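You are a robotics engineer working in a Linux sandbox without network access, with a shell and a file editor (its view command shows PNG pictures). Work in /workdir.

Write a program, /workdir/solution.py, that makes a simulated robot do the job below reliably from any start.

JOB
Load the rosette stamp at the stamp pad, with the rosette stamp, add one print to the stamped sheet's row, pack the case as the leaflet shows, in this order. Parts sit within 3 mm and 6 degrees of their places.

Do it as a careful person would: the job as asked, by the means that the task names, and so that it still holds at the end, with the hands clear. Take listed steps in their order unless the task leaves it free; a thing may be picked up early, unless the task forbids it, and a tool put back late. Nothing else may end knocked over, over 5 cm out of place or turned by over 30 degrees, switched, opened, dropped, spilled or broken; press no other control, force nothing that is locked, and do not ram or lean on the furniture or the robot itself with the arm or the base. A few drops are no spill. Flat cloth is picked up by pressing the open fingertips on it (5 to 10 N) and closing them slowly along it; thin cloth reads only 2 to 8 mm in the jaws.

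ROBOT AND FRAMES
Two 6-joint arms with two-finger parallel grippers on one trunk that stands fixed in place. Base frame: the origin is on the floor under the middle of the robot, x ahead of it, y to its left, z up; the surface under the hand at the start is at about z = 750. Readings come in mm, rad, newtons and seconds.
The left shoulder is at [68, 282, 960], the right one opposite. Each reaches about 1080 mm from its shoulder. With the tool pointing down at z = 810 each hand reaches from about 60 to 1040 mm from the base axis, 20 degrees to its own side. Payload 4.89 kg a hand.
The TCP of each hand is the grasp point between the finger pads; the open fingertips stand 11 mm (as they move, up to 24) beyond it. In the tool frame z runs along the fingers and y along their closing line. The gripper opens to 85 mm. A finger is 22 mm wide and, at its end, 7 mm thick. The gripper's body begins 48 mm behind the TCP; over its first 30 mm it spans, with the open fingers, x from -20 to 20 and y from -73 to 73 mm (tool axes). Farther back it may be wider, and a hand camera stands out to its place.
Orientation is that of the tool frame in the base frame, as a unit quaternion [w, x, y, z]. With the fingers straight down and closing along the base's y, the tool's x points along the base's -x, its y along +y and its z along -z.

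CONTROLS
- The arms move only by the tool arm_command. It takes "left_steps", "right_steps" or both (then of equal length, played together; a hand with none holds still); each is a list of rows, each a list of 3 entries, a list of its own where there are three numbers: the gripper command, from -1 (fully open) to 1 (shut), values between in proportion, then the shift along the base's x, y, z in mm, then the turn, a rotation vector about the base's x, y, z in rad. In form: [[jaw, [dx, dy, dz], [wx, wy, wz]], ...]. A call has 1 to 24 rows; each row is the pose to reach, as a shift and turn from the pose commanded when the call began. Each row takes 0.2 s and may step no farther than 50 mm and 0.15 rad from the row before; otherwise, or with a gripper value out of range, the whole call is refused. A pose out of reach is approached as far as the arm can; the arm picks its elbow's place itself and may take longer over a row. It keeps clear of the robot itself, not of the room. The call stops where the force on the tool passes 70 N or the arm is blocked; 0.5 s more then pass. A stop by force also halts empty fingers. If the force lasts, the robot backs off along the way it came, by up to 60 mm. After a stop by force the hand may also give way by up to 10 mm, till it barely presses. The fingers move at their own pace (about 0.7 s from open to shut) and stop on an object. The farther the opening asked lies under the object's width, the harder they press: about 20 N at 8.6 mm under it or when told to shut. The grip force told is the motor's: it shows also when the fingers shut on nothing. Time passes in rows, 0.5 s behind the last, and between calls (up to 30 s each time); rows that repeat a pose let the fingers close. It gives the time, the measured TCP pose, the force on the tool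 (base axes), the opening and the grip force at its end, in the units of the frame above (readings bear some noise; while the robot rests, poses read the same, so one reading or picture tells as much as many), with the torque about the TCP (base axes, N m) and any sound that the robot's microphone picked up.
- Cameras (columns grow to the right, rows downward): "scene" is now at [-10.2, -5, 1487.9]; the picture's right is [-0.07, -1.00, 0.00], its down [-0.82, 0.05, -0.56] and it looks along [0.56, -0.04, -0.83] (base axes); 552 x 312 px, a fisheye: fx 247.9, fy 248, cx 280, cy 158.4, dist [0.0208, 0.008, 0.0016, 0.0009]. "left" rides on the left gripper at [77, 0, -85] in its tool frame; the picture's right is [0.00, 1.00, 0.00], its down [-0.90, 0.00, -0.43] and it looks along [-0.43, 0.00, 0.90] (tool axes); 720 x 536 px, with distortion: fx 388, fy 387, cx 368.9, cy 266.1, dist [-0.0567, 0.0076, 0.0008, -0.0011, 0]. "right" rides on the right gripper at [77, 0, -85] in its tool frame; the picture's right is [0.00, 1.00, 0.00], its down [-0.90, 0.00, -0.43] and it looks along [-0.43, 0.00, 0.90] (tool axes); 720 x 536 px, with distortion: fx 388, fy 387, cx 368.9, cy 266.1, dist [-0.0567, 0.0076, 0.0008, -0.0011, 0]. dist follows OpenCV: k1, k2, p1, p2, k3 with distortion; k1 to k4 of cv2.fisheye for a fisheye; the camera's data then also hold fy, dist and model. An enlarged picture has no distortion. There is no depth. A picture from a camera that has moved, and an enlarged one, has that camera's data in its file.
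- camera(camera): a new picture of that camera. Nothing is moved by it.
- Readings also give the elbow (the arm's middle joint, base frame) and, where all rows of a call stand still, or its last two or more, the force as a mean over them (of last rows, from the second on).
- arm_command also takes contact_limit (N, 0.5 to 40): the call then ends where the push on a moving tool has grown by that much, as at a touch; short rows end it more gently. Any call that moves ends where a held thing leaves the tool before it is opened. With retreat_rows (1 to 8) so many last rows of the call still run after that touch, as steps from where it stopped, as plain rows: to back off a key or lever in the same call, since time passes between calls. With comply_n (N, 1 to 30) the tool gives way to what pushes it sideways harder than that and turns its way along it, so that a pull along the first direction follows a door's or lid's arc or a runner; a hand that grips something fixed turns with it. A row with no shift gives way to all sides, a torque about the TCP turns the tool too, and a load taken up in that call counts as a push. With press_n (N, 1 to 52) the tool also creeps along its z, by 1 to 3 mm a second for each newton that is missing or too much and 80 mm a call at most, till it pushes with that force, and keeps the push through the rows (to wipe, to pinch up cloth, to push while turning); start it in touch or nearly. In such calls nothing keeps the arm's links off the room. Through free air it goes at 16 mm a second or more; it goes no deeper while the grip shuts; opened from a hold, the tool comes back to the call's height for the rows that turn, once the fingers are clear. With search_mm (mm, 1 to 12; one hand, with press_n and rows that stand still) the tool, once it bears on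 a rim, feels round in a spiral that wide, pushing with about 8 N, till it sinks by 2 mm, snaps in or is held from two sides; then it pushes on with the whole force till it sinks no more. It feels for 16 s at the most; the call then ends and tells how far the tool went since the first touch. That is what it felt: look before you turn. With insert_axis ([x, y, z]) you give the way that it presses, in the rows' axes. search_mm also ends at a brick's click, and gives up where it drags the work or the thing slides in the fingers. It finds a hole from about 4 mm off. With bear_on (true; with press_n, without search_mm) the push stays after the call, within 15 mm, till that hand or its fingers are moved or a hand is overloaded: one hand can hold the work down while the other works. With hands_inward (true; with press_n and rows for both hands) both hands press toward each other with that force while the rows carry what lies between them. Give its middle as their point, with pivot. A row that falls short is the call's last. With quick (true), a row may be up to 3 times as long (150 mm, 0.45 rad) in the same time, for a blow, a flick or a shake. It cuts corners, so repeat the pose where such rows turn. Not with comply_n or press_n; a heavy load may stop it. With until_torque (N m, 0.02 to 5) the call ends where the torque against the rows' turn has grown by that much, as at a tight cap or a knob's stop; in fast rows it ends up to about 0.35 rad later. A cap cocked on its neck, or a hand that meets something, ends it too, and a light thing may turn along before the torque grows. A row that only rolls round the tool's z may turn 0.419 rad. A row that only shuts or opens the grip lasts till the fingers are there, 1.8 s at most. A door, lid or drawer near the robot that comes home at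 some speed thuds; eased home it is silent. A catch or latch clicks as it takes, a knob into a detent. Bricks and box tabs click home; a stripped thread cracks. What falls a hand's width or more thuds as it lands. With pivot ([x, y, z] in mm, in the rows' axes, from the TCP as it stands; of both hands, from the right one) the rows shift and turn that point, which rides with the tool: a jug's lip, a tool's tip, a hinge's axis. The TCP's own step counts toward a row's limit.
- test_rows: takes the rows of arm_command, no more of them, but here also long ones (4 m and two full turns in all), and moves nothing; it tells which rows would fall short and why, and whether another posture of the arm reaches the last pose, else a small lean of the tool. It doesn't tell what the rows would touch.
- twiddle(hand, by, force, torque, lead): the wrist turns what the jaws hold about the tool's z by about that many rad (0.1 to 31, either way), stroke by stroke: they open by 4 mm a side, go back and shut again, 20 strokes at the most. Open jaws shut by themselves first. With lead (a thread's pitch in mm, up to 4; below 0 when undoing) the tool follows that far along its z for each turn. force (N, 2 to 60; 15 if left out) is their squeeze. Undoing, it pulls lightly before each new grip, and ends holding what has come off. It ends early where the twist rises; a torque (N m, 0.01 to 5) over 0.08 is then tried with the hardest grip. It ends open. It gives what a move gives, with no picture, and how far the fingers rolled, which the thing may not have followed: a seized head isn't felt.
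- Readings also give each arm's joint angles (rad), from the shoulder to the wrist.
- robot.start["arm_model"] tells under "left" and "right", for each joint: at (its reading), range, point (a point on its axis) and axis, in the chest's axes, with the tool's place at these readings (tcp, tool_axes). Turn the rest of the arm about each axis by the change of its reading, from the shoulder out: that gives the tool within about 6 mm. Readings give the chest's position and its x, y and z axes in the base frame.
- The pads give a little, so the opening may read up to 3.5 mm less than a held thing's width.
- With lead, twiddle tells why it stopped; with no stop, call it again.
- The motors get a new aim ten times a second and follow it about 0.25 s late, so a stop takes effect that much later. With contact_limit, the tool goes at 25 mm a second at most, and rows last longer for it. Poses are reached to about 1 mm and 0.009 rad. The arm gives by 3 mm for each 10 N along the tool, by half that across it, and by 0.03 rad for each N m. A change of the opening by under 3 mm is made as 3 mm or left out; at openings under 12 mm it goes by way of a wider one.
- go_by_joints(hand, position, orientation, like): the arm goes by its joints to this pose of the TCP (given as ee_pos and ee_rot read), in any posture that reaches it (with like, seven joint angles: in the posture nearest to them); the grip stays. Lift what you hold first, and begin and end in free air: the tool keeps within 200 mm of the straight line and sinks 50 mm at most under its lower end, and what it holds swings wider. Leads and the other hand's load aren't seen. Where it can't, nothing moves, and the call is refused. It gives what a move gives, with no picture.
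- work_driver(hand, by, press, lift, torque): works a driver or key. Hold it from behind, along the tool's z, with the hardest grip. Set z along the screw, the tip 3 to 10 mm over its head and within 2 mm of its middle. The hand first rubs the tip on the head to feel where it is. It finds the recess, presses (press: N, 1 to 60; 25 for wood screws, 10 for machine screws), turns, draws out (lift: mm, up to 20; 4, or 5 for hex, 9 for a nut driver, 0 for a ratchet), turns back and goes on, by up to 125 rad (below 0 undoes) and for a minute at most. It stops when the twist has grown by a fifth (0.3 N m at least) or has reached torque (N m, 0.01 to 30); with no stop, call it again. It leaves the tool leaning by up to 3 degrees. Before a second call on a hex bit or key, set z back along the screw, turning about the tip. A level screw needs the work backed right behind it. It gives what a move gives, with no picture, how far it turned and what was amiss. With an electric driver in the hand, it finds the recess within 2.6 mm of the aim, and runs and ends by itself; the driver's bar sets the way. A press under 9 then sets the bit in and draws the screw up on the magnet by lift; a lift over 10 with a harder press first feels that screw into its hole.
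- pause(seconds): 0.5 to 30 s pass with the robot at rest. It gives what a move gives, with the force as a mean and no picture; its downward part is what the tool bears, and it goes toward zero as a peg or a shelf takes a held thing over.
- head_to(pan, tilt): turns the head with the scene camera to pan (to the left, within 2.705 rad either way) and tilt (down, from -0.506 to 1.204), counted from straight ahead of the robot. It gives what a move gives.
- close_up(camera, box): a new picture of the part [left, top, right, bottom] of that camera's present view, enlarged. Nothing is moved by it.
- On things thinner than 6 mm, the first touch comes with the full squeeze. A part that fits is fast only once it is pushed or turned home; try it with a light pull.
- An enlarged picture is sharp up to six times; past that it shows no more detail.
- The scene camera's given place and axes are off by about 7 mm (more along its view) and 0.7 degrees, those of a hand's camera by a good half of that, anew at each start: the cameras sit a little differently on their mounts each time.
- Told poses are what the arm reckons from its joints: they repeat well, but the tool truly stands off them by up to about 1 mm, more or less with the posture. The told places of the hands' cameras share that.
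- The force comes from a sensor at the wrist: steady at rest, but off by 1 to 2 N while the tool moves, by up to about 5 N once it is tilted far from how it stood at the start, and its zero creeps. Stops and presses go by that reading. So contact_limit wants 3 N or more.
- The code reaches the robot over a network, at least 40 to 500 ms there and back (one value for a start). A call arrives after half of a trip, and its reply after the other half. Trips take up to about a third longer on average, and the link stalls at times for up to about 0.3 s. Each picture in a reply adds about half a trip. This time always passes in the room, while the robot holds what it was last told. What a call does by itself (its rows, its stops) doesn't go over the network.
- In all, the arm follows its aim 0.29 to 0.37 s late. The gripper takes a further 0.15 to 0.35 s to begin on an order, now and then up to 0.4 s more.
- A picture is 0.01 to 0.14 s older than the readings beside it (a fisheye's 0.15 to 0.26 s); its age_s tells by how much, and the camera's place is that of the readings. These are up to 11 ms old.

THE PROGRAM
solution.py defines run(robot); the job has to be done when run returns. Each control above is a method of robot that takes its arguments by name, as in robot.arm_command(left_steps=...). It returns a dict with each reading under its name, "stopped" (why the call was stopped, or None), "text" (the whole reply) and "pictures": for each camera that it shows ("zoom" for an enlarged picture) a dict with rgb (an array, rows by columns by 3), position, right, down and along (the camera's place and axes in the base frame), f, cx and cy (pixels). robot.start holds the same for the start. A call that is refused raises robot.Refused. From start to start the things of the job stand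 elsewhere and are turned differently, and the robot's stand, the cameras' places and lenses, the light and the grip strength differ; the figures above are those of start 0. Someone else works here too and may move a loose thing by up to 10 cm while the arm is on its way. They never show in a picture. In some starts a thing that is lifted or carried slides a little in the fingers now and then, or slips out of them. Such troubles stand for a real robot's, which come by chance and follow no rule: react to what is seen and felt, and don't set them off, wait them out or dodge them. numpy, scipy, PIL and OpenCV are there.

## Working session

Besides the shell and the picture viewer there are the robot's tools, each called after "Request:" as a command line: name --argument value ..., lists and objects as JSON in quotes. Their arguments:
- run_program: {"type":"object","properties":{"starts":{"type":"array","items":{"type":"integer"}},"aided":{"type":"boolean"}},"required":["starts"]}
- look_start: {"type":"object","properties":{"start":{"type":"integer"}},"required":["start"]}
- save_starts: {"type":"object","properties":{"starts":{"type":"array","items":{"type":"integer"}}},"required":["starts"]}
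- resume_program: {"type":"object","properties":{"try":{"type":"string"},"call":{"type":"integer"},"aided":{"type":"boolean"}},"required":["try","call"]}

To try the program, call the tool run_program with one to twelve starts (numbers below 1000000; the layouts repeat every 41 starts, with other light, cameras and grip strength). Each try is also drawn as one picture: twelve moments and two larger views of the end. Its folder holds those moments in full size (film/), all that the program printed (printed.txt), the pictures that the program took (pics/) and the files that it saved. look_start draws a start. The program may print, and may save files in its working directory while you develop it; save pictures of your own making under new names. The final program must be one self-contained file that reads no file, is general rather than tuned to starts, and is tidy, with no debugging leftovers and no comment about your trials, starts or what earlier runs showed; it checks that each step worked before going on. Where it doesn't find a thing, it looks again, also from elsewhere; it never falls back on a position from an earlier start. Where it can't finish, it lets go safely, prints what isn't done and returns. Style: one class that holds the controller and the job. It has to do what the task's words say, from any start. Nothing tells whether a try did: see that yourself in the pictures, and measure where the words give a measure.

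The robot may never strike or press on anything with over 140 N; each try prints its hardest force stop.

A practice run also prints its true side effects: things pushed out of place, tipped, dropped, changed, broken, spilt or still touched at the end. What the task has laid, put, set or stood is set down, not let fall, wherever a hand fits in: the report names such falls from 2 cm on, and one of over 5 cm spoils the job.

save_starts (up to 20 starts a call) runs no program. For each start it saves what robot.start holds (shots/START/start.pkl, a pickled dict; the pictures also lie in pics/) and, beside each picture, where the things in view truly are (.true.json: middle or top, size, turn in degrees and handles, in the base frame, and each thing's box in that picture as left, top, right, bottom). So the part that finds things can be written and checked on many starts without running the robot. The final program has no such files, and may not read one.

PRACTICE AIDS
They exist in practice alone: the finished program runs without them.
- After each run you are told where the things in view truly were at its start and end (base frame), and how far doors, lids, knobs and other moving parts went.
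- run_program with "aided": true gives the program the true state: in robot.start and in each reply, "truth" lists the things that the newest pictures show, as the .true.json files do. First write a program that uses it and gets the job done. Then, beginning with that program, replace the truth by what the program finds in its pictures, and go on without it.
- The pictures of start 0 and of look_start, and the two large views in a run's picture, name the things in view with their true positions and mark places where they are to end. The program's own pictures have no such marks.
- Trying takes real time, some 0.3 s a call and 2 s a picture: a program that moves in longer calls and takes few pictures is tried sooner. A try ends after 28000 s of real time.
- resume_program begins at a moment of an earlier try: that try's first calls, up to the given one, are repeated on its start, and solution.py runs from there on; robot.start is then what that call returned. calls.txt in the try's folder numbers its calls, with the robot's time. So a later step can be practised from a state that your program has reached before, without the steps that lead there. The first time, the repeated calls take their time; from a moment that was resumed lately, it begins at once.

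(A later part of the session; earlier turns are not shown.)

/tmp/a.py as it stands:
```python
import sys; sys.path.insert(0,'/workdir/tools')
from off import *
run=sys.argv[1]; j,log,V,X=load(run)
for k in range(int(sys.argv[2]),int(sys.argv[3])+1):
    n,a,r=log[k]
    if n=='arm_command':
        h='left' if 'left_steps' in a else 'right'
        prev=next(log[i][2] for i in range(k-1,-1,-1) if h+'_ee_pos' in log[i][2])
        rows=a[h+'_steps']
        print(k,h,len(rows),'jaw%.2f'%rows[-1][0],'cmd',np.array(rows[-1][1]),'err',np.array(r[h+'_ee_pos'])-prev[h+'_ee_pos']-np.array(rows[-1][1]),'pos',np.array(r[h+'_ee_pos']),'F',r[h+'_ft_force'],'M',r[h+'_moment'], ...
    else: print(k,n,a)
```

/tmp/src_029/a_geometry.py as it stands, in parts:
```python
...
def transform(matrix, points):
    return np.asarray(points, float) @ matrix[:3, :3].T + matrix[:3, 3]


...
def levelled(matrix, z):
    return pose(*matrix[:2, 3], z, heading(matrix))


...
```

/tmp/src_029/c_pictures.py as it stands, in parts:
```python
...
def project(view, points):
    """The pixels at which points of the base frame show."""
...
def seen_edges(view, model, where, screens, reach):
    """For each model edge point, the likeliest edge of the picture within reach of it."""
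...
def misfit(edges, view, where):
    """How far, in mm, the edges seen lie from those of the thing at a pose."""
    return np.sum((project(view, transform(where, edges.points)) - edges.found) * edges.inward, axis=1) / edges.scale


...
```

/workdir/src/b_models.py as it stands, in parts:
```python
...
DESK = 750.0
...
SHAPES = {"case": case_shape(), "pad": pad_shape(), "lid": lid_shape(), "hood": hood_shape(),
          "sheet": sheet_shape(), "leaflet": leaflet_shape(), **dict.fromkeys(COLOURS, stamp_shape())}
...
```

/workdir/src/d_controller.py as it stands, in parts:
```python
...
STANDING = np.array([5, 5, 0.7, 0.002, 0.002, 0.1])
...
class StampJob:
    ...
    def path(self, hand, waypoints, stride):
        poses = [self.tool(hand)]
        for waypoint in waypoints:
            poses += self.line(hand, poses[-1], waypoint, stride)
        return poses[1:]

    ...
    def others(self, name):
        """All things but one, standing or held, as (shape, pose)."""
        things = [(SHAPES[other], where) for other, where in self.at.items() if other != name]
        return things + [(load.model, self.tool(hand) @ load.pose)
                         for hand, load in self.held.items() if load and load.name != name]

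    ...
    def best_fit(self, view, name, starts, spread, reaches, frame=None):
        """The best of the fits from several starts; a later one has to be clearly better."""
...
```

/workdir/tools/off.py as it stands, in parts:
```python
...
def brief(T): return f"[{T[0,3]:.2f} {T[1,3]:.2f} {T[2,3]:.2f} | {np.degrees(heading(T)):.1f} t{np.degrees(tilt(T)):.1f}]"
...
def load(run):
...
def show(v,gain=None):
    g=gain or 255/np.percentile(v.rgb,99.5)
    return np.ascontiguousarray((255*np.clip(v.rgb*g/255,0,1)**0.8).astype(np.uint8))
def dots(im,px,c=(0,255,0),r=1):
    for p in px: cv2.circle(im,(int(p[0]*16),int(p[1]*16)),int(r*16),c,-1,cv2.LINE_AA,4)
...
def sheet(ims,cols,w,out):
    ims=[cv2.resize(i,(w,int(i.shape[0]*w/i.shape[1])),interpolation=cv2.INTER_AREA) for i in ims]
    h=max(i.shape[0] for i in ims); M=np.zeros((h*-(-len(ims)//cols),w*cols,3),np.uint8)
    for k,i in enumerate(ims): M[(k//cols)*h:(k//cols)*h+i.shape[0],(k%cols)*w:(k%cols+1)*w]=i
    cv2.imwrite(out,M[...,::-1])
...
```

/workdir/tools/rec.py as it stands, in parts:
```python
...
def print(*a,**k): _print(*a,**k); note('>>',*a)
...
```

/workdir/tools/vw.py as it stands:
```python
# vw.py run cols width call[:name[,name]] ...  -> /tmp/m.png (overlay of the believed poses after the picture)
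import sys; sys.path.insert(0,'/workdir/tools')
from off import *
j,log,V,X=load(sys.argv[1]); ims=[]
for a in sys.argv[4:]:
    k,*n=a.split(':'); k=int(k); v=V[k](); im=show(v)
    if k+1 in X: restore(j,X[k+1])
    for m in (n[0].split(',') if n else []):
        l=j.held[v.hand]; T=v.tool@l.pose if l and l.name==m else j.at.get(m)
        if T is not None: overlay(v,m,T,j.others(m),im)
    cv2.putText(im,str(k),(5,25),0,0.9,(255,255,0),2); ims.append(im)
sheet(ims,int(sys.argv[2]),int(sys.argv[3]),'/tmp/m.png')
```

View /tmp/m.png

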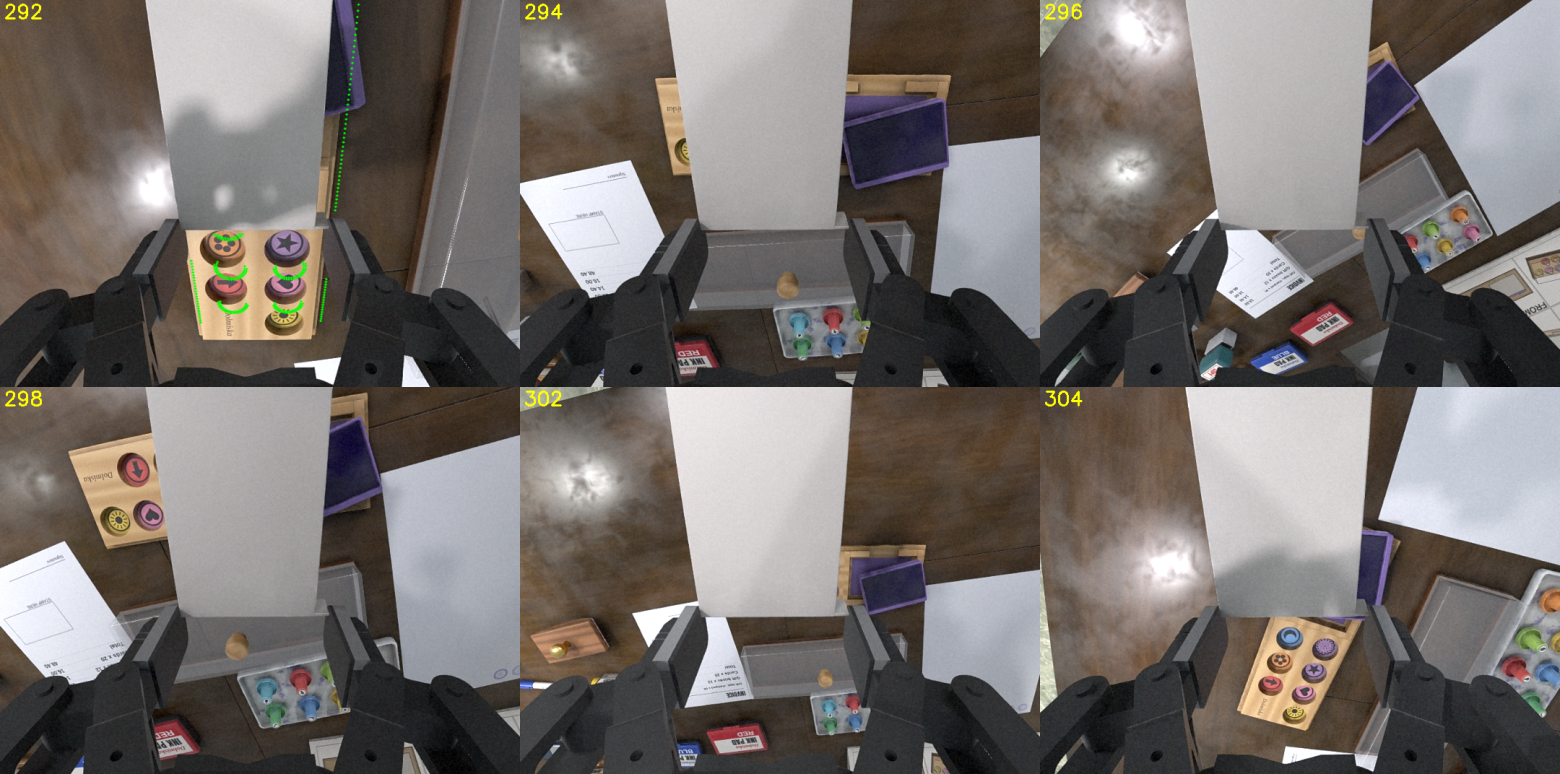

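```bash
cd /workdir && python3 /tmp/a.py 029_start145 258 283 | cut -c1-200; python3 tools/vw.py 029_start145 3 520 249 263 264; python3 - <<'E'
import pickle
log,X=pickle.load(open('/workdir/runs/029_start145/log.pkl','rb'))
for k in range(240,296):
    for t in log[k][2].get('truth') or []:
        if t['name'] in('stamp case','stamp pad'): print(k,t['name'],t['centre'],t['yaw'],t['tilt'])
E
```

```text
258 left 17 jaw1.00 cmd [  1.14  -0.9  -16.12] err [-0.04 -0.1   6.62] pos [ 638.7 -186.5  787.1] F [0.5, 0.6, 0.4] M [-0.12, 0.09, 0.01] op 63.3 stopped in row 14 (left hand): the force on the tool c
259 left 4 jaw1.00 cmd [0.04 0.1  9.88] err [ 0.06 -0.1  -0.08] pos [ 638.8 -186.5  796.9] F [0.9, 0.5, -0.4] M [-0.1, 0.14, -0.01] op 63.3 
260 left 17 jaw1.00 cmd [  0.84   1.   -16.42] err [-0.34  0.4  13.02] pos [ 639.3 -185.1  793.5] F [0.7, 0.5, 1.0] M [-0.11, 0.13, 0.0] op 63.3 stopped in row 8 (left hand): the force on the tool cha
261 left 2 jaw1.00 cmd [ 0.34 -0.4   3.48] err [ 0.26 -0.7  -0.48] pos [ 639.9 -186.2  796.5] F [0.9, 0.3, -0.1] M [-0.05, 0.15, -0.01] op 63.3 
262 left 5 jaw1.00 cmd [-1.16  0.7  20.61] err [0.16 0.6  0.69] pos [ 638.9 -184.9  817.8] F [0.7, 0.3, 0.0] M [-0.05, 0.1, -0.01] op 63.3 
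263 camera {'camera': 'left'}
264 close_up {'camera': 'left', 'box': [46, 0, 656, 454]}
265 left 4 jaw1.00 cmd [  0.06  -0.16 -20.74] err [-0.36  0.36 -0.36] pos [ 638.6 -184.7  796.7] F [0.8, 0.4, 0.2] M [-0.06, 0.11, 0.01] op 63.3 
266 left 16 jaw1.00 cmd [  0.36  -0.36 -16.14] err [-0.26 -0.74 14.84] pos [ 638.7 -185.8  795.4] F [0.6, -0.3, 1.3] M [0.02, 0.12, 0.0] op 63.3 stopped in row 5 (left hand): the force on the tool cha
267 left 1 jaw1.00 cmd [0.26 0.74 1.66] err [ 0.04  0.26 -0.16] pos [ 639.  -184.8  796.9] F [1.0, 0.4, 0.0] M [-0.08, 0.14, 0.0] op 63.3 
268 left 17 jaw1.00 cmd [ -0.04   1.04 -16.34] err [ 0.44 -0.34 15.34] pos [ 639.4 -184.1  795.9] F [0.3, 0.2, 1.3] M [-0.04, 0.07, 0.0] op 63.3 stopped in row 6 (left hand): the force on the tool cha
269 left 1 jaw1.00 cmd [-0.44  0.34  1.16] err [ 0.44 -0.04 -0.16] pos [ 639.4 -183.8  796.9] F [1.1, 0.4, 0.2] M [-0.06, 0.15, 0.0] op 63.3 
270 left 17 jaw1.00 cmd [ -1.57  -0.61 -16.34] err [-0.33  0.61 14.84] pos [ 637.5 -183.8  795.4] F [0.4, 0.4, 1.2] M [-0.06, 0.04, -0.01] op 63.3 stopped in row 7 (left hand): the force on the tool c
271 left 1 jaw1.00 cmd [ 0.33 -0.61  1.66] err [-0.43 -0.39 -0.66] pos [ 637.4 -184.8  796.4] F [0.8, 0.2, 0.1] M [-0.03, 0.12, -0.01] op 63.3 
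272 left 17 jaw1.00 cmd [  0.43  -0.91 -15.84] err [-0.13  0.01 14.84] pos [ 637.7 -185.7  795.4] F [0.9, 0.6, 0.3] M [-0.11, 0.16, 0.0] op 63.3 stopped in row 7 (left hand): the force on the tool cha
273 left 1 jaw1.00 cmd [ 0.13 -0.01  1.66] err [-0.03 -0.09  0.04] pos [ 637.8 -185.8  797.1] F [1.0, 0.5, -0.5] M [-0.11, 0.16, 0.0] op 63.3 
274 left 17 jaw1.00 cmd [  1.16  -0.56 -16.54] err [ 0.14  0.36 15.34] pos [ 639.1 -186.   795.9] F [0.5, 0.5, 1.9] M [-0.06, 0.09, 0.01] op 63.3 stopped in row 5 (left hand): the force on the tool ch
275 left 1 jaw1.00 cmd [-0.14 -0.36  1.16] err [ 0.24  0.16 -0.06] pos [ 639.2 -186.2  797. ] F [1.2, 0.2, -0.1] M [-0.04, 0.18, -0.01] op 63.3 
276 left 17 jaw1.00 cmd [  0.88   0.49 -16.44] err [ 0.42 -0.69 14.74] pos [ 640.5 -186.4  795.3] F [1.0, 0.7, -0.4] M [-0.12, 0.15, -0.01] op 63.3 stopped in row 7 (left hand): the force on the tool 
277 left 1 jaw1.00 cmd [-0.42  0.69  1.76] err [-0.48  0.51  0.34] pos [ 639.6 -185.2  797.4] F [1.1, 0.4, -0.2] M [-0.08, 0.16, -0.01] op 63.3 
278 left 17 jaw1.00 cmd [  0.48   0.79 -16.84] err [ 0.42  0.01 13.84] pos [ 640.5 -184.4  794.4] F [0.4, 0.4, 1.0] M [-0.09, 0.1, 0.0] op 63.3 stopped in row 8 (left hand): the force on the tool chan
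279 left 1 jaw1.00 cmd [-0.42 -0.01  2.66] err [-0.78  0.11 -0.26] pos [ 639.3 -184.3  796.8] F [0.6, 0.5, -0.5] M [-0.08, 0.09, -0.01] op 63.3 
280 left 18 jaw1.00 cmd [ -5.4  399.47  20.54] err [ 0.7  -0.27 -0.04] pos [634.6 214.9 817.3] F [0.6, 0.3, 0.1] M [-0.03, 0.07, 0.0] op 63.3 
281 left 24 jaw1.00 cmd [ -0.67   0.26 -47.66] err [0.27 0.04 5.86] pos [634.2 215.2 775.5] F [0.8, 0.3, 0.9] M [-0.08, 0.09, 0.01] op 63.3 stopped in row 24 (left hand): the force on the tool changed
282 left 1 jaw-0.69 cmd [0. 0. 0.] err [0. 0. 0.] pos [634.2 215.2 775.5] F [0.8, 0.5, 0.2] M [-0.07, 0.11, 0.01] op 72.4 
283 left 6 jaw-0.69 cmd [ 0.  0. 60.] err [-0.4  0.  -0.4] pos [633.8 215.2 835.1] F [1.0, 0.6, -0.1] M [-0.08, 0.13, -0.02] op 72.4 
240 stamp pad [647.0, -133.0, 763.0] -98.0 0
240 stamp case [638.0, -201.0, 756.0] -98.0 0
241 stamp pad [647.0, -133.0, 763.0] -98.0 0
241 stamp case [638.0, -201.0, 756.0] -98.0 0
242 stamp pad [647.0, -133.0, 763.0] -98.0 0
242 stamp case [638.0, -201.0, 756.0] -98.0 0
243 stamp pad [647.0, -133.0, 763.0] -98.0 0
243 stamp case [638.0, -201.0, 756.0] -98.0 0
244 stamp pad [647.0, -133.0, 763.0] -98.0 0
244 stamp case [638.0, -201.0, 756.0] -98.0 0
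245 stamp pad [647.0, -133.0, 763.0] -98.0 0
245 stamp case [638.0, -201.0, 756.0] -98.0 0
246 stamp pad [647.0, -134.0, 763.0] -98.0 0
246 stamp case [638.0, -201.0, 756.0] -98.0 0
247 stamp pad [647.0, -134.0, 763.0] -98.0 0
247 stamp case [638.0, -201.0, 756.0] -98.0 0
248 stamp pad [647.0, -134.0, 763.0] -98.0 0
248 stamp case [638.0, -201.0, 756.0] -98.0 0
249 stamp pad [647.0, -134.0, 763.0] -98.0 0
249 stamp case [638.0, -201.0, 756.0] -98.0 0
250 stamp pad [647.0, -134.0, 763.0] -98.0 0
250 stamp case [638.0, -201.0, 756.0] -98.0 0
251 stamp pad [647.0, -134.0, 763.0] -98.0 0
251 stamp case [638.0, -201.0, 756.0] -98.0 0
252 stamp pad [648.0, -134.0, 763.0] -98.0 0
252 stamp case [638.0, -201.0, 756.0] -98.0 0
253 stamp pad [648.0, -134.0, 763.0] -98.0 0
253 stamp case [638.0, -201.0, 756.0] -98.0 0
254 stamp pad [648.0, -134.0, 763.0] -98.0 0
254 stamp case [638.0, -201.0, 756.0] -98.0 0
255 stamp pad [648.0, -134.0, 763.0] -98.0 0
255 stamp case [638.0, -201.0, 756.0] -98.0 0
256 stamp pad [649.0, -134.0, 763.0] -97.0 0
256 stamp case [638.0, -201.0, 756.0] -98.0 0
257 stamp pad [649.0, -134.0, 763.0] -97.0 0
257 stamp case [638.0, -201.0, 756.0] -98.0 0
258 stamp pad [649.0, -134.0, 763.0] -98.0 0
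258 stamp case [638.0, -201.0, 756.0] -98.0 0
259 stamp pad [650.0, -134.0, 768.0] -97.0 10
259 stamp case [638.0, -201.0, 756.0] -98.0 0
260 stamp pad [650.0, -133.0, 767.0] -97.0 7
260 stamp case [638.0, -201.0, 756.0] -98.0 0
261 stamp pad [651.0, -134.0, 768.0] -98.0 9
261 stamp case [638.0, -201.0, 756.0] -98.0 0
262 stamp pad [650.0, -134.0, 767.0] -98.0 7
262 stamp case [638.0, -201.0, 756.0] -98.0 0
263 stamp pad [650.0, -134.0, 767.0] -98.0 7
263 stamp case [638.0, -201.0, 756.0] -98.0 0
264 stamp pad [650.0, -134.0, 767.0] -98.0 7
264 stamp case [638.0, -201.0, 756.0] -98.0 0
265 stamp pad [650.0, -134.0, 767.0] -98.0 7
265 stamp case [638.0, -201.0, 756.0] -98.0 0
266 stamp pad [650.0, -134.0, 767.0] -98.0 7
266 stamp case [638.0, -201.0, 756.0] -98.0 0
267 stamp pad [650.0, -134.0, 767.0] -98.0 7
267 stamp case [638.0, -201.0, 756.0] -98.0 0
268 stamp pad [650.0, -134.0, 767.0] -98.0 7
268 stamp case [638.0, -201.0, 756.0] -98.0 0
269 stamp pad [650.0, -133.0, 767.0] -98.0 7
269 stamp case [638.0, -201.0, 756.0] -98.0 0
270 stamp pad [650.0, -133.0, 767.0] -98.0 7
270 stamp case [638.0, -201.0, 756.0] -98.0 0
271 stamp pad [650.0, -133.0, 767.0] -98.0 7
271 stamp case [638.0, -201.0, 756.0] -98.0 0
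272 stamp pad [650.0, -134.0, 767.0] -98.0 7
272 stamp case [638.0, -201.0, 756.0] -98.0 0
273 stamp pad [651.0, -134.0, 768.0] -98.0 8
273 stamp case [638.0, -201.0, 756.0] -98.0 0
274 stamp pad [651.0, -135.0, 767.0] -98.0 7
274 stamp case [638.0, -201.0, 756.0] -98.0 0
275 stamp pad [651.0, -134.0, 768.0] -97.0 8
275 stamp case [638.0, -201.0, 756.0] -98.0 0
276 stamp pad [653.0, -135.0, 767.0] -98.0 7
276 stamp case [638.0, -201.0, 756.0] -98.0 0
277 stamp pad [652.0, -134.0, 768.0] -98.0 9
277 stamp case [638.0, -201.0, 756.0] -98.0 0
278 stamp pad [653.0, -133.0, 767.0] -98.0 7
278 stamp case [638.0, -201.0, 756.0] -98.0 0
279 stamp pad [651.0, -133.0, 768.0] -97.0 8
279 stamp case [638.0, -201.0, 756.0] -98.0 0
280 stamp pad [660.0, -100.0, 770.0] -82.0 0
280 stamp case [638.0, -181.0, 756.0] -97.0 0
281 stamp pad [660.0, -100.0, 770.0] -82.0 0
281 stamp case [638.0, -181.0, 756.0] -97.0 0
282 stamp pad [660.0, -100.0, 770.0] -82.0 0
282 stamp case [638.0, -181.0, 756.0] -97.0 0
283 stamp pad [660.0, -100.0, 770.0] -82.0 0
283 stamp case [638.0, -181.0, 756.0] -97.0 0
284 stamp pad [660.0, -100.0, 770.0] -82.0 0
284 stamp case [638.0, -181.0, 756.0] -97.0 0
285 stamp pad [660.0, -100.0, 770.0] -82.0 0
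285 stamp case [638.0, -181.0, 756.0] -97.0 0
286 stamp pad [660.0, -100.0, 770.0] -82.0 0
286 stamp case [638.0, -181.0, 756.0] -97.0 0
287 stamp pad [660.0, -100.0, 770.0] -82.0 0
287 stamp case [638.0, -181.0, 756.0] -97.0 0
288 stamp pad [660.0, -100.0, 770.0] -82.0 0
288 stamp case [638.0, -181.0, 756.0] -97.0 0
289 stamp pad [660.0, -100.0, 770.0] -82.0 0
289 stamp case [638.0, -181.0, 756.0] -97.0 0
290 stamp pad [660.0, -100.0, 770.0] -82.0 0
290 stamp case [638.0, -181.0, 756.0] -97.0 0
291 stamp pad [660.0, -100.0, 770.0] -82.0 0
291 stamp case [638.0, -181.0, 756.0] -97.0 0
292 stamp pad [660.0, -100.0, 770.0] -82.0 0
292 stamp case [638.0, -181.0, 756.0] -97.0 0
293 stamp pad [660.0, -100.0, 770.0] -82.0 0
293 stamp case [638.0, -181.0, 756.0] -97.0 0
294 stamp pad [660.0, -100.0, 770.0] -82.0 0
294 stamp case [638.0, -181.0, 756.0] -97.0 0
295 stamp pad [660.0, -100.0, 770.0] -82.0 0
295 stamp case [638.0, -181.0, 756.0] -97.0 0
```

View /tmp/m.png

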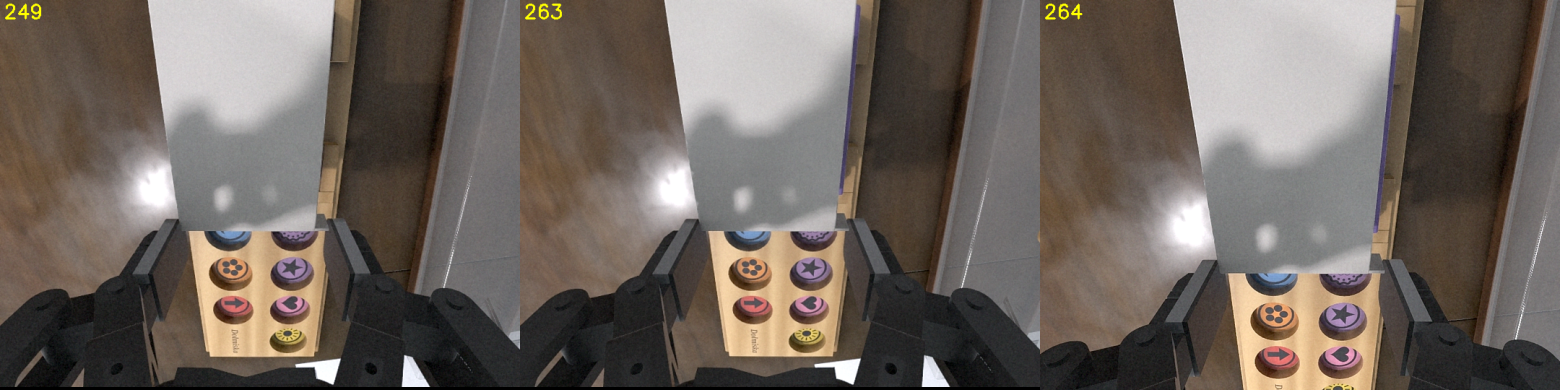

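```bash
cd /workdir && grep -h "still .* False" runs/02[2-9]_*/trace.txt | awk '{print $4}' | sort | uniq -c; grep -H "still \(pad\|case\|sheet\|lid\|hood\) " runs/02[3-9]_*/trace.txt | sed 's/\] /]|/' | awk -F'|' '{split($3,a," "); if (a[1]<0.78) print $1"|"$2" "$3}' | sed 's/runs.//; s/.trace.txt//' | grep -v "hood True" | cut -c1-150 | head -70; python3 tools/vw.py 029_start145 3 520 102:pad 104:pad 220:pad
```

```text
    123 case
      3 hood
     10 lid
     14 pad
      1 rosette
      4 sheet
      1 star
023_start17:#321 t645  still case False [601.7 -151.9 750.0 | -79.4 t0.0] 0.00 true [602.0, -152.0] 750.0 -79.0 t0
023_start18:#174 t336  still lid False [550.0 -19.2 750.3 | -34.5 t0.0] 0.06 true [544.0, 34.0] 750.0 -36.0 t0
023_start18:#349 t663  still case False [593.1 -261.1 750.1 | -90.6 t0.0] 0.00 true [593.0, -261.0] 750.0 -91.0 t0
023_start26:#292 t574  still case False [658.2 -249.4 750.0 | -93.8 t0.0] 0.00 true [658.0, -249.0] 750.0 -94.0 t0
023_start27:#306 t571  still case False [597.9 -291.9 750.1 | -89.9 t0.0] 0.00 true [598.0, -292.0] 750.0 -90.0 t0
023_start28:#312 t605  still case False [553.5 -147.2 750.2 | -96.9 t0.0] 0.00 true [553.0, -147.0] 750.0 -97.0 t0
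023_start30:#312 t597  still case False [557.4 -347.7 749.9 | -64.7 t0.0] 0.00 true [558.0, -347.0] 750.0 -64.0 t0
023_start32:#316 t624  still case False [584.5 -236.8 750.0 | -82.5 t0.0] 0.00 true [585.0, -237.0] 750.0 -82.0 t0
023_start33:#293 t551  still case False [636.8 -199.9 750.2 | -102.4 t0.0] 0.00 true [636.0, -200.0] 750.0 -103.0 t0
023_start34:#299 t671  still case False [475.5 -205.1 750.0 | -98.3 t0.0] 0.00 true [476.0, -205.0] 750.0 -98.0 t0
023_start35:#321 t648  still case False [519.5 -210.2 750.0 | -68.6 t0.0] 0.00 true [520.0, -211.0] 750.0 -69.0 t0
023_start36:#126 t255  still pad False [489.5 40.9 750.3 | -26.1 t0.0] 0.20 true [443.0, 68.0] 750.0 -26.0 t0
023_start36:#313 t620  still case False [595.8 -132.7 750.0 | -94.9 t0.0] 0.00 true [596.0, -133.0] 750.0 -95.0 t0
023_start38:#291 t595  still case False [603.7 -153.8 750.1 | -81.9 t0.0] 0.00 true [603.0, -154.0] 750.0 -82.0 t0
024_start100:#352 t704  still case False [592.5 -260.3 750.1 | -91.0 t0.0] 0.00 true [593.0, -261.0] 750.0 -91.0 t0
024_start101:#310 t689  still case False [449.0 -337.3 750.0 | -104.8 t0.0] 0.00 true [448.0, -338.0] 750.0 -105.0 t0
024_start102:#303 t619  still case False [615.5 -336.9 749.8 | -92.4 t0.0] 0.00 true [615.0, -337.0] 750.0 -92.0 t0
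024_start103:#173 t401  still lid False [615.8 -124.2 762.8 | -105.8 t0.0] 0.45 true [615.0, -125.0] 757.0 -105.0 t7
024_start103:#177 t412  still lid False [615.4 -124.3 762.7 | -105.8 t0.0] 0.39 true [615.0, -125.0] 757.0 -105.0 t7
024_start103:#181 t422  still lid False [615.6 -124.3 762.9 | -105.9 t0.0] 0.41 true [615.0, -125.0] 757.0 -105.0 t7
024_start103:#185 t433  still lid False [615.9 -124.4 763.0 | -105.9 t0.0] 0.45 true [615.0, -125.0] 757.0 -105.0 t7
024_start103:#189 t444  still lid False [615.8 -124.3 762.8 | -105.9 t0.0] 0.40 true [615.0, -125.0] 757.0 -105.0 t7
024_start103:#193 t454  still lid False [615.8 -124.3 762.6 | -105.8 t0.0] 0.40 true [615.0, -125.0] 757.0 -105.0 t7
024_start103:#197 t465  still lid False [615.6 -124.2 762.9 | -105.9 t0.0] 0.47 true [615.0, -125.0] 757.0 -105.0 t7
024_start104:#312 t646  still case False [638.0 -200.5 750.1 | -97.8 t0.0] 0.00 true [638.0, -201.0] 750.0 -98.0 t0
024_start105:#308 t676  still case False [598.8 -309.6 750.0 | 91.9 t0.0] 0.00 true [600.0, -310.0] 750.0 92.0 t0
024_start106:#170 t340  still pad False [631.6 -171.5 756.3 | -89.3 t0.0] 0.63 true [632.0, -172.0] 756.0 -89.0 t0
024_start106:#190 t381  still pad False [631.7 -170.8 756.2 | -89.3 t0.0] 0.63 true [632.0, -172.0] 756.0 -89.0 t0
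024_start106:#390 t763  still case False [631.0 -240.0 749.9 | -89.5 t0.0] 0.00 true [632.0, -240.0] 750.0 -90.0 t0
024_start107:#313 t597  still case False [577.7 -236.5 750.0 | -86.2 t0.0] 0.00 true [577.0, -237.0] 750.0 -86.0 t0
024_start108:#138 t273  still pad True [603.5 -142.3 756.5 | -91.0 t5.7] 0.65 true [603.0, -143.0] 750.0 -91.0 t15
024_start108:#152 t303  still pad True [602.3 -141.9 757.0 | -91.2 t7.3] 0.70 true [602.0, -142.0] 750.0 -91.0 t15
024_start108:#166 t333  still pad True [602.8 -141.9 757.3 | -91.3 t7.8] 0.72 true [602.0, -142.0] 750.0 -91.0 t15
024_start108:#174 t352  still pad True [660.8 -178.2 755.0 | -93.7 t0.0] 0.71 true [661.0, -180.0] 756.0 -94.0 t0
024_start108:#350 t685  still case False [658.5 -248.3 750.0 | -93.8 t0.0] 0.00 true [658.0, -249.0] 750.0 -94.0 t0
024_start109:#312 t659  still case False [598.1 -291.0 750.1 | -89.9 t0.0] 0.00 true [598.0, -292.0] 750.0 -90.0 t0
024_start110:#60 t118  still lid False [767.6 358.1 752.7 | -106.9 t0.0] 0.54 true [768.0, 358.0] 750.0 -107.0 t8
024_start110:#333 t628  still case False [552.5 -147.1 749.7 | -96.8 t0.0] 0.00 true [553.0, -148.0] 750.0 -97.0 t0
024_start111:#60 t131  still pad False [814.7 215.9 749.9 | -67.3 t0.0] 0.00 true [845.0, 274.0] 750.0 -67.0 t0
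024_start111:#309 t620  still case False [647.9 -345.7 750.0 | -90.8 t0.0] 0.00 true [648.0, -346.0] 750.0 -91.0 t0
025_start103:#159 t736  still case False [599.3 -190.7 750.2 | -105.4 t0.0] 0.00 true [599.0, -191.0] 750.0 -105.0 t0
026_start112:#293 t663  still case False [558.3 -347.3 750.0 | -64.7 t0.0] 0.00 true [558.0, -347.0] 750.0 -64.0 t0
026_start113:#301 t594  still case False [444.6 -332.4 750.1 | 49.4 t0.0] 0.00 true [445.0, -333.0] 750.0 49.0 t0
026_start114:#303 t587  still case False [584.8 -236.4 750.2 | -82.3 t0.0] 0.00 true [585.0, -237.0] 750.0 -82.0 t0
026_start115:#325 t711  still case False [635.6 -199.9 750.0 | -102.5 t0.0] 0.00 true [636.0, -200.0] 750.0 -103.0 t0
026_start116:#310 t576  still case False [474.6 -205.0 749.8 | -98.1 t0.0] 0.00 true [476.0, -205.0] 750.0 -98.0 t0
026_start117:#304 t578  still case False [520.4 -210.9 750.2 | -68.8 t0.0] 0.00 true [520.0, -211.0] 750.0 -69.0 t0
026_start118:#315 t640  still case False [595.7 -131.9 750.0 | -94.8 t0.0] 0.00 true [596.0, -133.0] 750.0 -95.0 t0
026_start119:#301 t721  still case False [446.4 -152.1 749.8 | 127.9 t0.0] 0.00 true [447.0, -151.0] 750.0 128.0 t0
026_start120:#305 t638  still case False [603.4 -154.4 750.1 | -82.1 t0.0] 0.00 true [603.0, -154.0] 750.0 -82.0 t0
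026_start122:#138 t289  still lid False [538.3 142.4 750.1 | 8.9 t0.0] 0.06 true [547.0, 198.0] 750.0 12.0 t0
026_start122:#308 t651  still case False [547.9 -117.7 750.1 | 77.4 t0.0] 0.00 true [546.0, -118.0] 750.0 78.0 t0
026_start123:#124 t264  still pad False [537.1 154.5 750.0 | -16.2 t0.0] 0.17 true [515.0, 227.0] 750.0 -14.0 t0
026_start123:#319 t668  still case False [560.7 -235.5 750.1 | -85.2 t0.0] 0.00 true [561.0, -235.0] 750.0 -85.0 t0
027_start121:#284 t682  still case False [615.1 -260.2 750.1 | -94.4 t0.0] 0.00 true [616.0, -260.0] 750.0 -94.0 t0
028_start125:#110 t222  still pad False [492.5 253.9 749.6 | -17.0 t0.0] 0.26 true [506.0, 332.0] 750.0 -15.0 t0
028_start126:#334 t677  still hood False [640.4 -302.9 808.1 | 109.9 t25.0] 0.27 true [656.0, -301.0] 750.0 -77.0 t14
028_start126:#342 t697  still hood False [657.0 -299.3 757.1 | 102.7 t6.4] 0.26 true [656.0, -301.0] 750.0 -77.0 t14
028_start126:#358 t724  still case False [613.9 -313.6 750.0 | -72.6 t0.0] 0.00 true [614.0, -314.0] 750.0 -73.0 t0
028_start127:#330 t681  still case False [547.9 -128.5 750.1 | -91.8 t0.0] 0.00 true [548.0, -129.0] 750.0 -92.0 t0
028_start128:#212 t429  still case False [563.6 -218.2 750.1 | -91.0 t0.0] 0.06 true [471.0, -213.0] 750.0 -114.0 t0
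028_start128:#240 t491  still case False [563.6 -218.2 750.1 | -91.0 t0.0] 0.06 true [470.0, -212.0] 750.0 -114.0 t0
028_start128:#268 t553  still case False [563.6 -218.2 750.1 | -91.0 t0.0] 0.06 true [468.0, -211.0] 750.0 -115.0 t0
028_start128:#296 t614  still case False [563.6 -218.2 750.1 | -91.0 t0.0] 0.07 true [468.0, -211.0] 750.0 -115.0 t0
028_start128:#326 t682  still case False [563.6 -218.2 750.1 | -91.0 t0.0] 0.06 true [468.0, -211.0] 750.0 -115.0 t0
028_start128:#354 t744  still case False [563.6 -218.2 750.1 | -91.0 t0.0] 0.08 true [467.0, -210.0] 750.0 -115.0 t0
028_start128:#384 t811  still case False [563.6 -218.2 750.1 | -91.0 t0.0] 0.07 true [467.0, -210.0] 750.0 -115.0 t0
028_start128:#462 t946  still case False [467.6 -209.4 750.1 | -115.0 t0.0] 0.12 true [419.0, -188.0] 750.0 -133.0 t0
028_start128:#506 t1037  still case False [467.6 -209.4 750.1 | -115.0 t0.0] 0.15 true [419.0, -188.0] 750.0 -133.0 t0
028_start128:#539 t1111  still case False [467.6 -209.4 750.1 | -115.0 t0.0] 0.11 true [419.0, -188.0] 750.0 -133.0 t0
```

View /tmp/m.png

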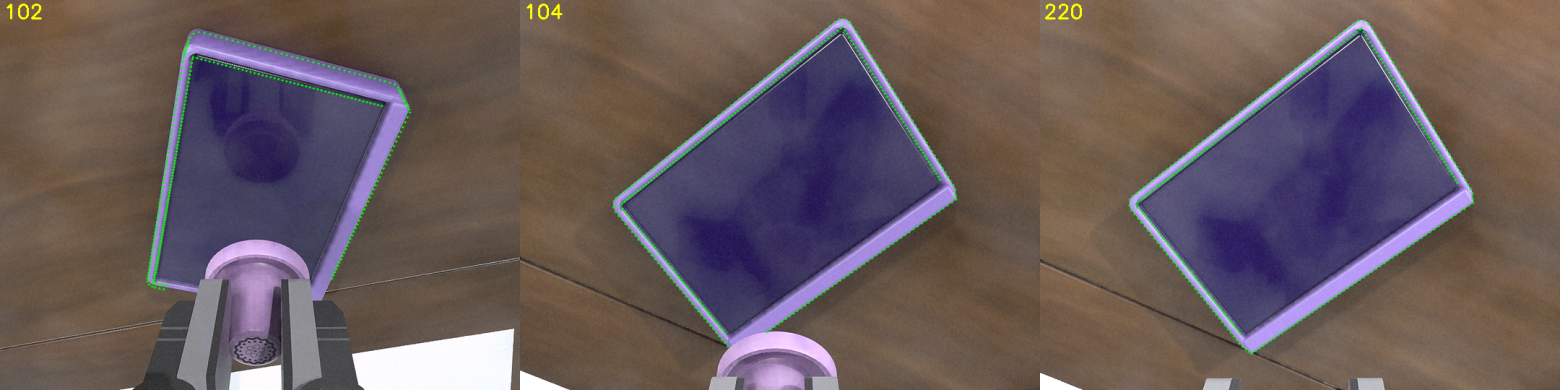

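```bash
cd /workdir && cat > /tmp/p1.py <<'E'
import sys; sys.path.insert(0,'/workdir/tools')
from off import *
ims=[]
for run,k in (('029_start145',106),('029_start145',104)):
    j,log,V,X=load(run); v=V[k](); 
    known=levelled(j.at['pad'],DESK)
    w,q=j.best_fit(v,'pad',[known],STANDING,(2.5,4)); print(brief(w),q)
    e=seen_edges(v,SHAPES['pad'],w,j.others('pad'),0.6); m=misfit(e,v,w)
    im=cv2.resize(show(v),None,fx=1.4,fy=1.4)
    px=project(v,transform(w,e.points))*1.4+0.2
    for p,mm,ww in zip(px,m,e.weight): dots(im,[p],(0,255,0) if abs(mm)<.4 and ww>.5 else (255,0,0) if ww>.5 else (255,255,0),1.5)
    ims.append(im[:, 200:900])
sheet(ims,2,700,'/tmp/m.png')
E
python3 /tmp/p1.py; grep -h "exam pad False" runs/02[2-9]_*/trace.txt | sed 's/\] /]|/' | awk -F'|' '{split($3,a," "); print a[1]}' | sort -n | tr '\n' ' '
```

```text
[578.95 82.54 750.51 | -28.7 t0.0] 0.6472602739726028
[579.21 82.48 750.46 | -28.8 t0.0] 0.8296089385474861
0.00 0.00 0.00 0.00 0.05 0.13 0.17 0.17 0.20 0.21 0.23 0.24 0.27 0.38 0.39 0.40 0.41 0.45 0.46 0.46 0.47 0.49 0.62 
```

View /tmp/m.png

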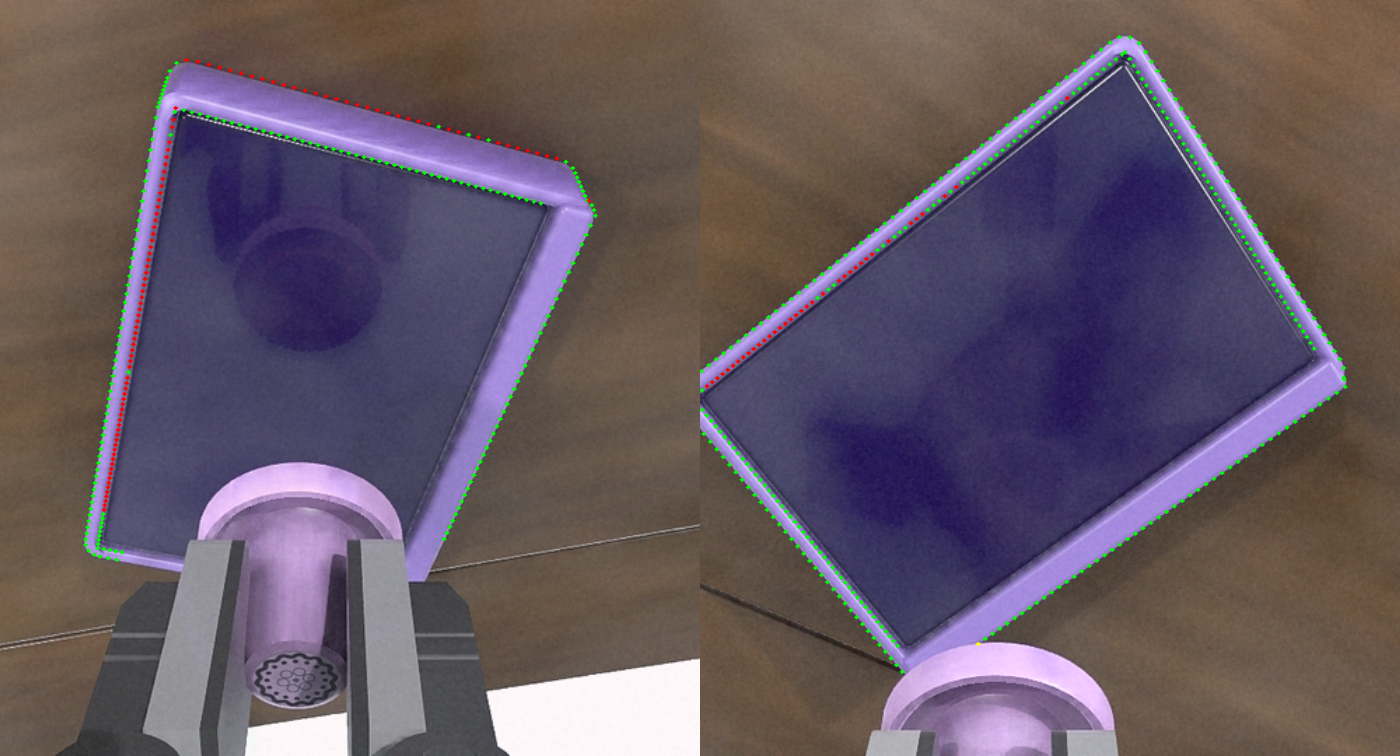

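```bash
cd /workdir && sed -n 5,32p runs/029_start142/trace.txt | cut -c1-170; python3 - <<'E'
import pickle
log,X=pickle.load(open('/workdir/runs/029_start142/log.pkl','rb'))
last=None
for k in range(0,70):
    for t in log[k][2].get('truth') or []:
        if t['name']=='rosette stamp' and (t['centre'],t['tilt'])!=last: last=(t['centre'],t['tilt']); print(k,log[k][0],t['centre'],t['yaw'],t['tilt'])
print([ (k,log[k][0]) for k in range(29,62) if log[k][0]!='arm_command'])
E
python3 tools/vw.py 029_start142 4 400 31 33 35 37 39 41 43 45 47 49 51 53 55 57 59
```

```text
#28 t65  still sheet True [672.1 -90.4 750.3 | -90.3 t0.0] 1.00 
#29 t65 prints ([-88.5 133. ] [-39.5 133.5] [-64.5 134. ])
#33 t72 exam rosette False guess [785.5 57.0 750.0 | 0.0 t0.0] 1.00 true [816.0, 62.0] 750.0 14.0 t1
#35 t80 exam rosette False guess [566.5 93.0 750.0 | 0.0 t0.0] 1.00 true [884.0, 87.0] 750.0 22.0 t0
#37 t85 exam rosette False guess [853.0 135.0 750.0 | 0.0 t0.0] 1.00 true [884.0, 87.0] 750.0 22.0 t0
#43 t100 exam rosette False guess [789.5 195.0 750.0 | 0.0 t0.0] 1.00 true [884.0, 87.0] 750.0 22.0 t0
#45 t103 exam rosette False guess [789.5 136.5 750.0 | 0.0 t0.0] 1.00 true [884.0, 87.0] 750.0 22.0 t0
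#47 t107 exam rosette False guess [789.5 172.5 750.0 | 0.0 t0.0] 1.00 true [884.0, 87.0] 750.0 22.0 t0
#51 t114 exam rosette False guess [854.5 136.0 750.0 | 0.0 t0.0] 1.00 true [884.0, 87.0] 750.0 22.0 t0
#53 t122 exam rosette False guess [773.5 -237.5 750.0 | 0.0 t0.0] 0.92 true [884.0, 87.0] 750.0 22.0 t0
#55 t133 exam rosette False guess [568.0 86.5 750.0 | 0.0 t0.0] 1.00 true [884.0, 87.0] 750.0 22.0 t0
#55 SETBACK the rosette is nowhere to be seen
>> Trying again: the rosette is nowhere to be seen.
#59 t140 exam rosette True [861.7 105.5 800.2 | 90.5 t110.2] 0.97 true [884.0, 87.0] 750.0 22.0 t0
#61 t148 exam star True [564.4 89.2 750.8 | -36.0 t0.0] 1.00 true [564.0, 89.0] 750.0 36.0 t0
#63 t151 spot [490.2 151.0 750.0 | 0.0 t0.0]
#67 t159 exam lid True [826.1 166.0 752.5 | -88.7 t0.0] 0.98 true [826.0, 166.0] 752.0 -89.0 t0
#67 t159 grip lid ('left', [-0.0, -0.0, 0.0], [-52.0, 0.0, 25.0])
#69 t164  still lid True [825.7 165.4 752.5 | -88.8 t0.0] 0.98 true [826.0, 166.0] 752.0 -89.0 t0
#73 DROP lid  [747.3 158.6 791.6 | -76.4 t0.2]
#75 SETBACK the lid slipped out of the fingers
>> Trying again: the lid slipped out of the fingers.
#77 t181 spot [438.2 91.0 750.0 | 0.0 t0.0]
#79 t185 exam lid True [743.8 166.1 750.4 | -75.6 t0.0] 1.00 true [744.0, 166.0] 750.0 -76.0 t0
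#79 t185 grip lid ('left', [-0.0, -0.0, 0.0], [-52.0, 0.0, 25.0])
#81 t190  still lid True [743.5 166.1 750.3 | -75.6 t0.0] 1.00 true [744.0, 166.0] 750.0 -76.0 t0
#86 t202  hold lid [-0.21 -0.16  0.11] [-0.06  0.01  0.05] 0.98 63.2 true [439.0, 91.0] 791.0 -36.0 t0
#88 t208  feel True [0.42 0.43 0.2 ] [-0.2 -0.1  0.5]
0 start [790.0, 52.0, 763.0] 12.0 0
32 arm_command [796.0, 54.0, 764.0] 12.0 1
33 close_up [816.0, 62.0, 764.0] 14.0 1
34 arm_command [884.0, 87.0, 763.0] 22.0 0
[(29, 'close_up'), (31, 'camera'), (33, 'close_up'), (35, 'close_up'), (37, 'close_up'), (39, 'camera'), (41, 'camera'), (43, 'close_up'), (45, 'close_up'), (47, 'close_up'), (49, 'camera'), (51, 'close_up'), (53, 'close_up'), (55, 'close_up'), (57, 'camera'), (59, 'close_up'), (61, 'close_up')]
```

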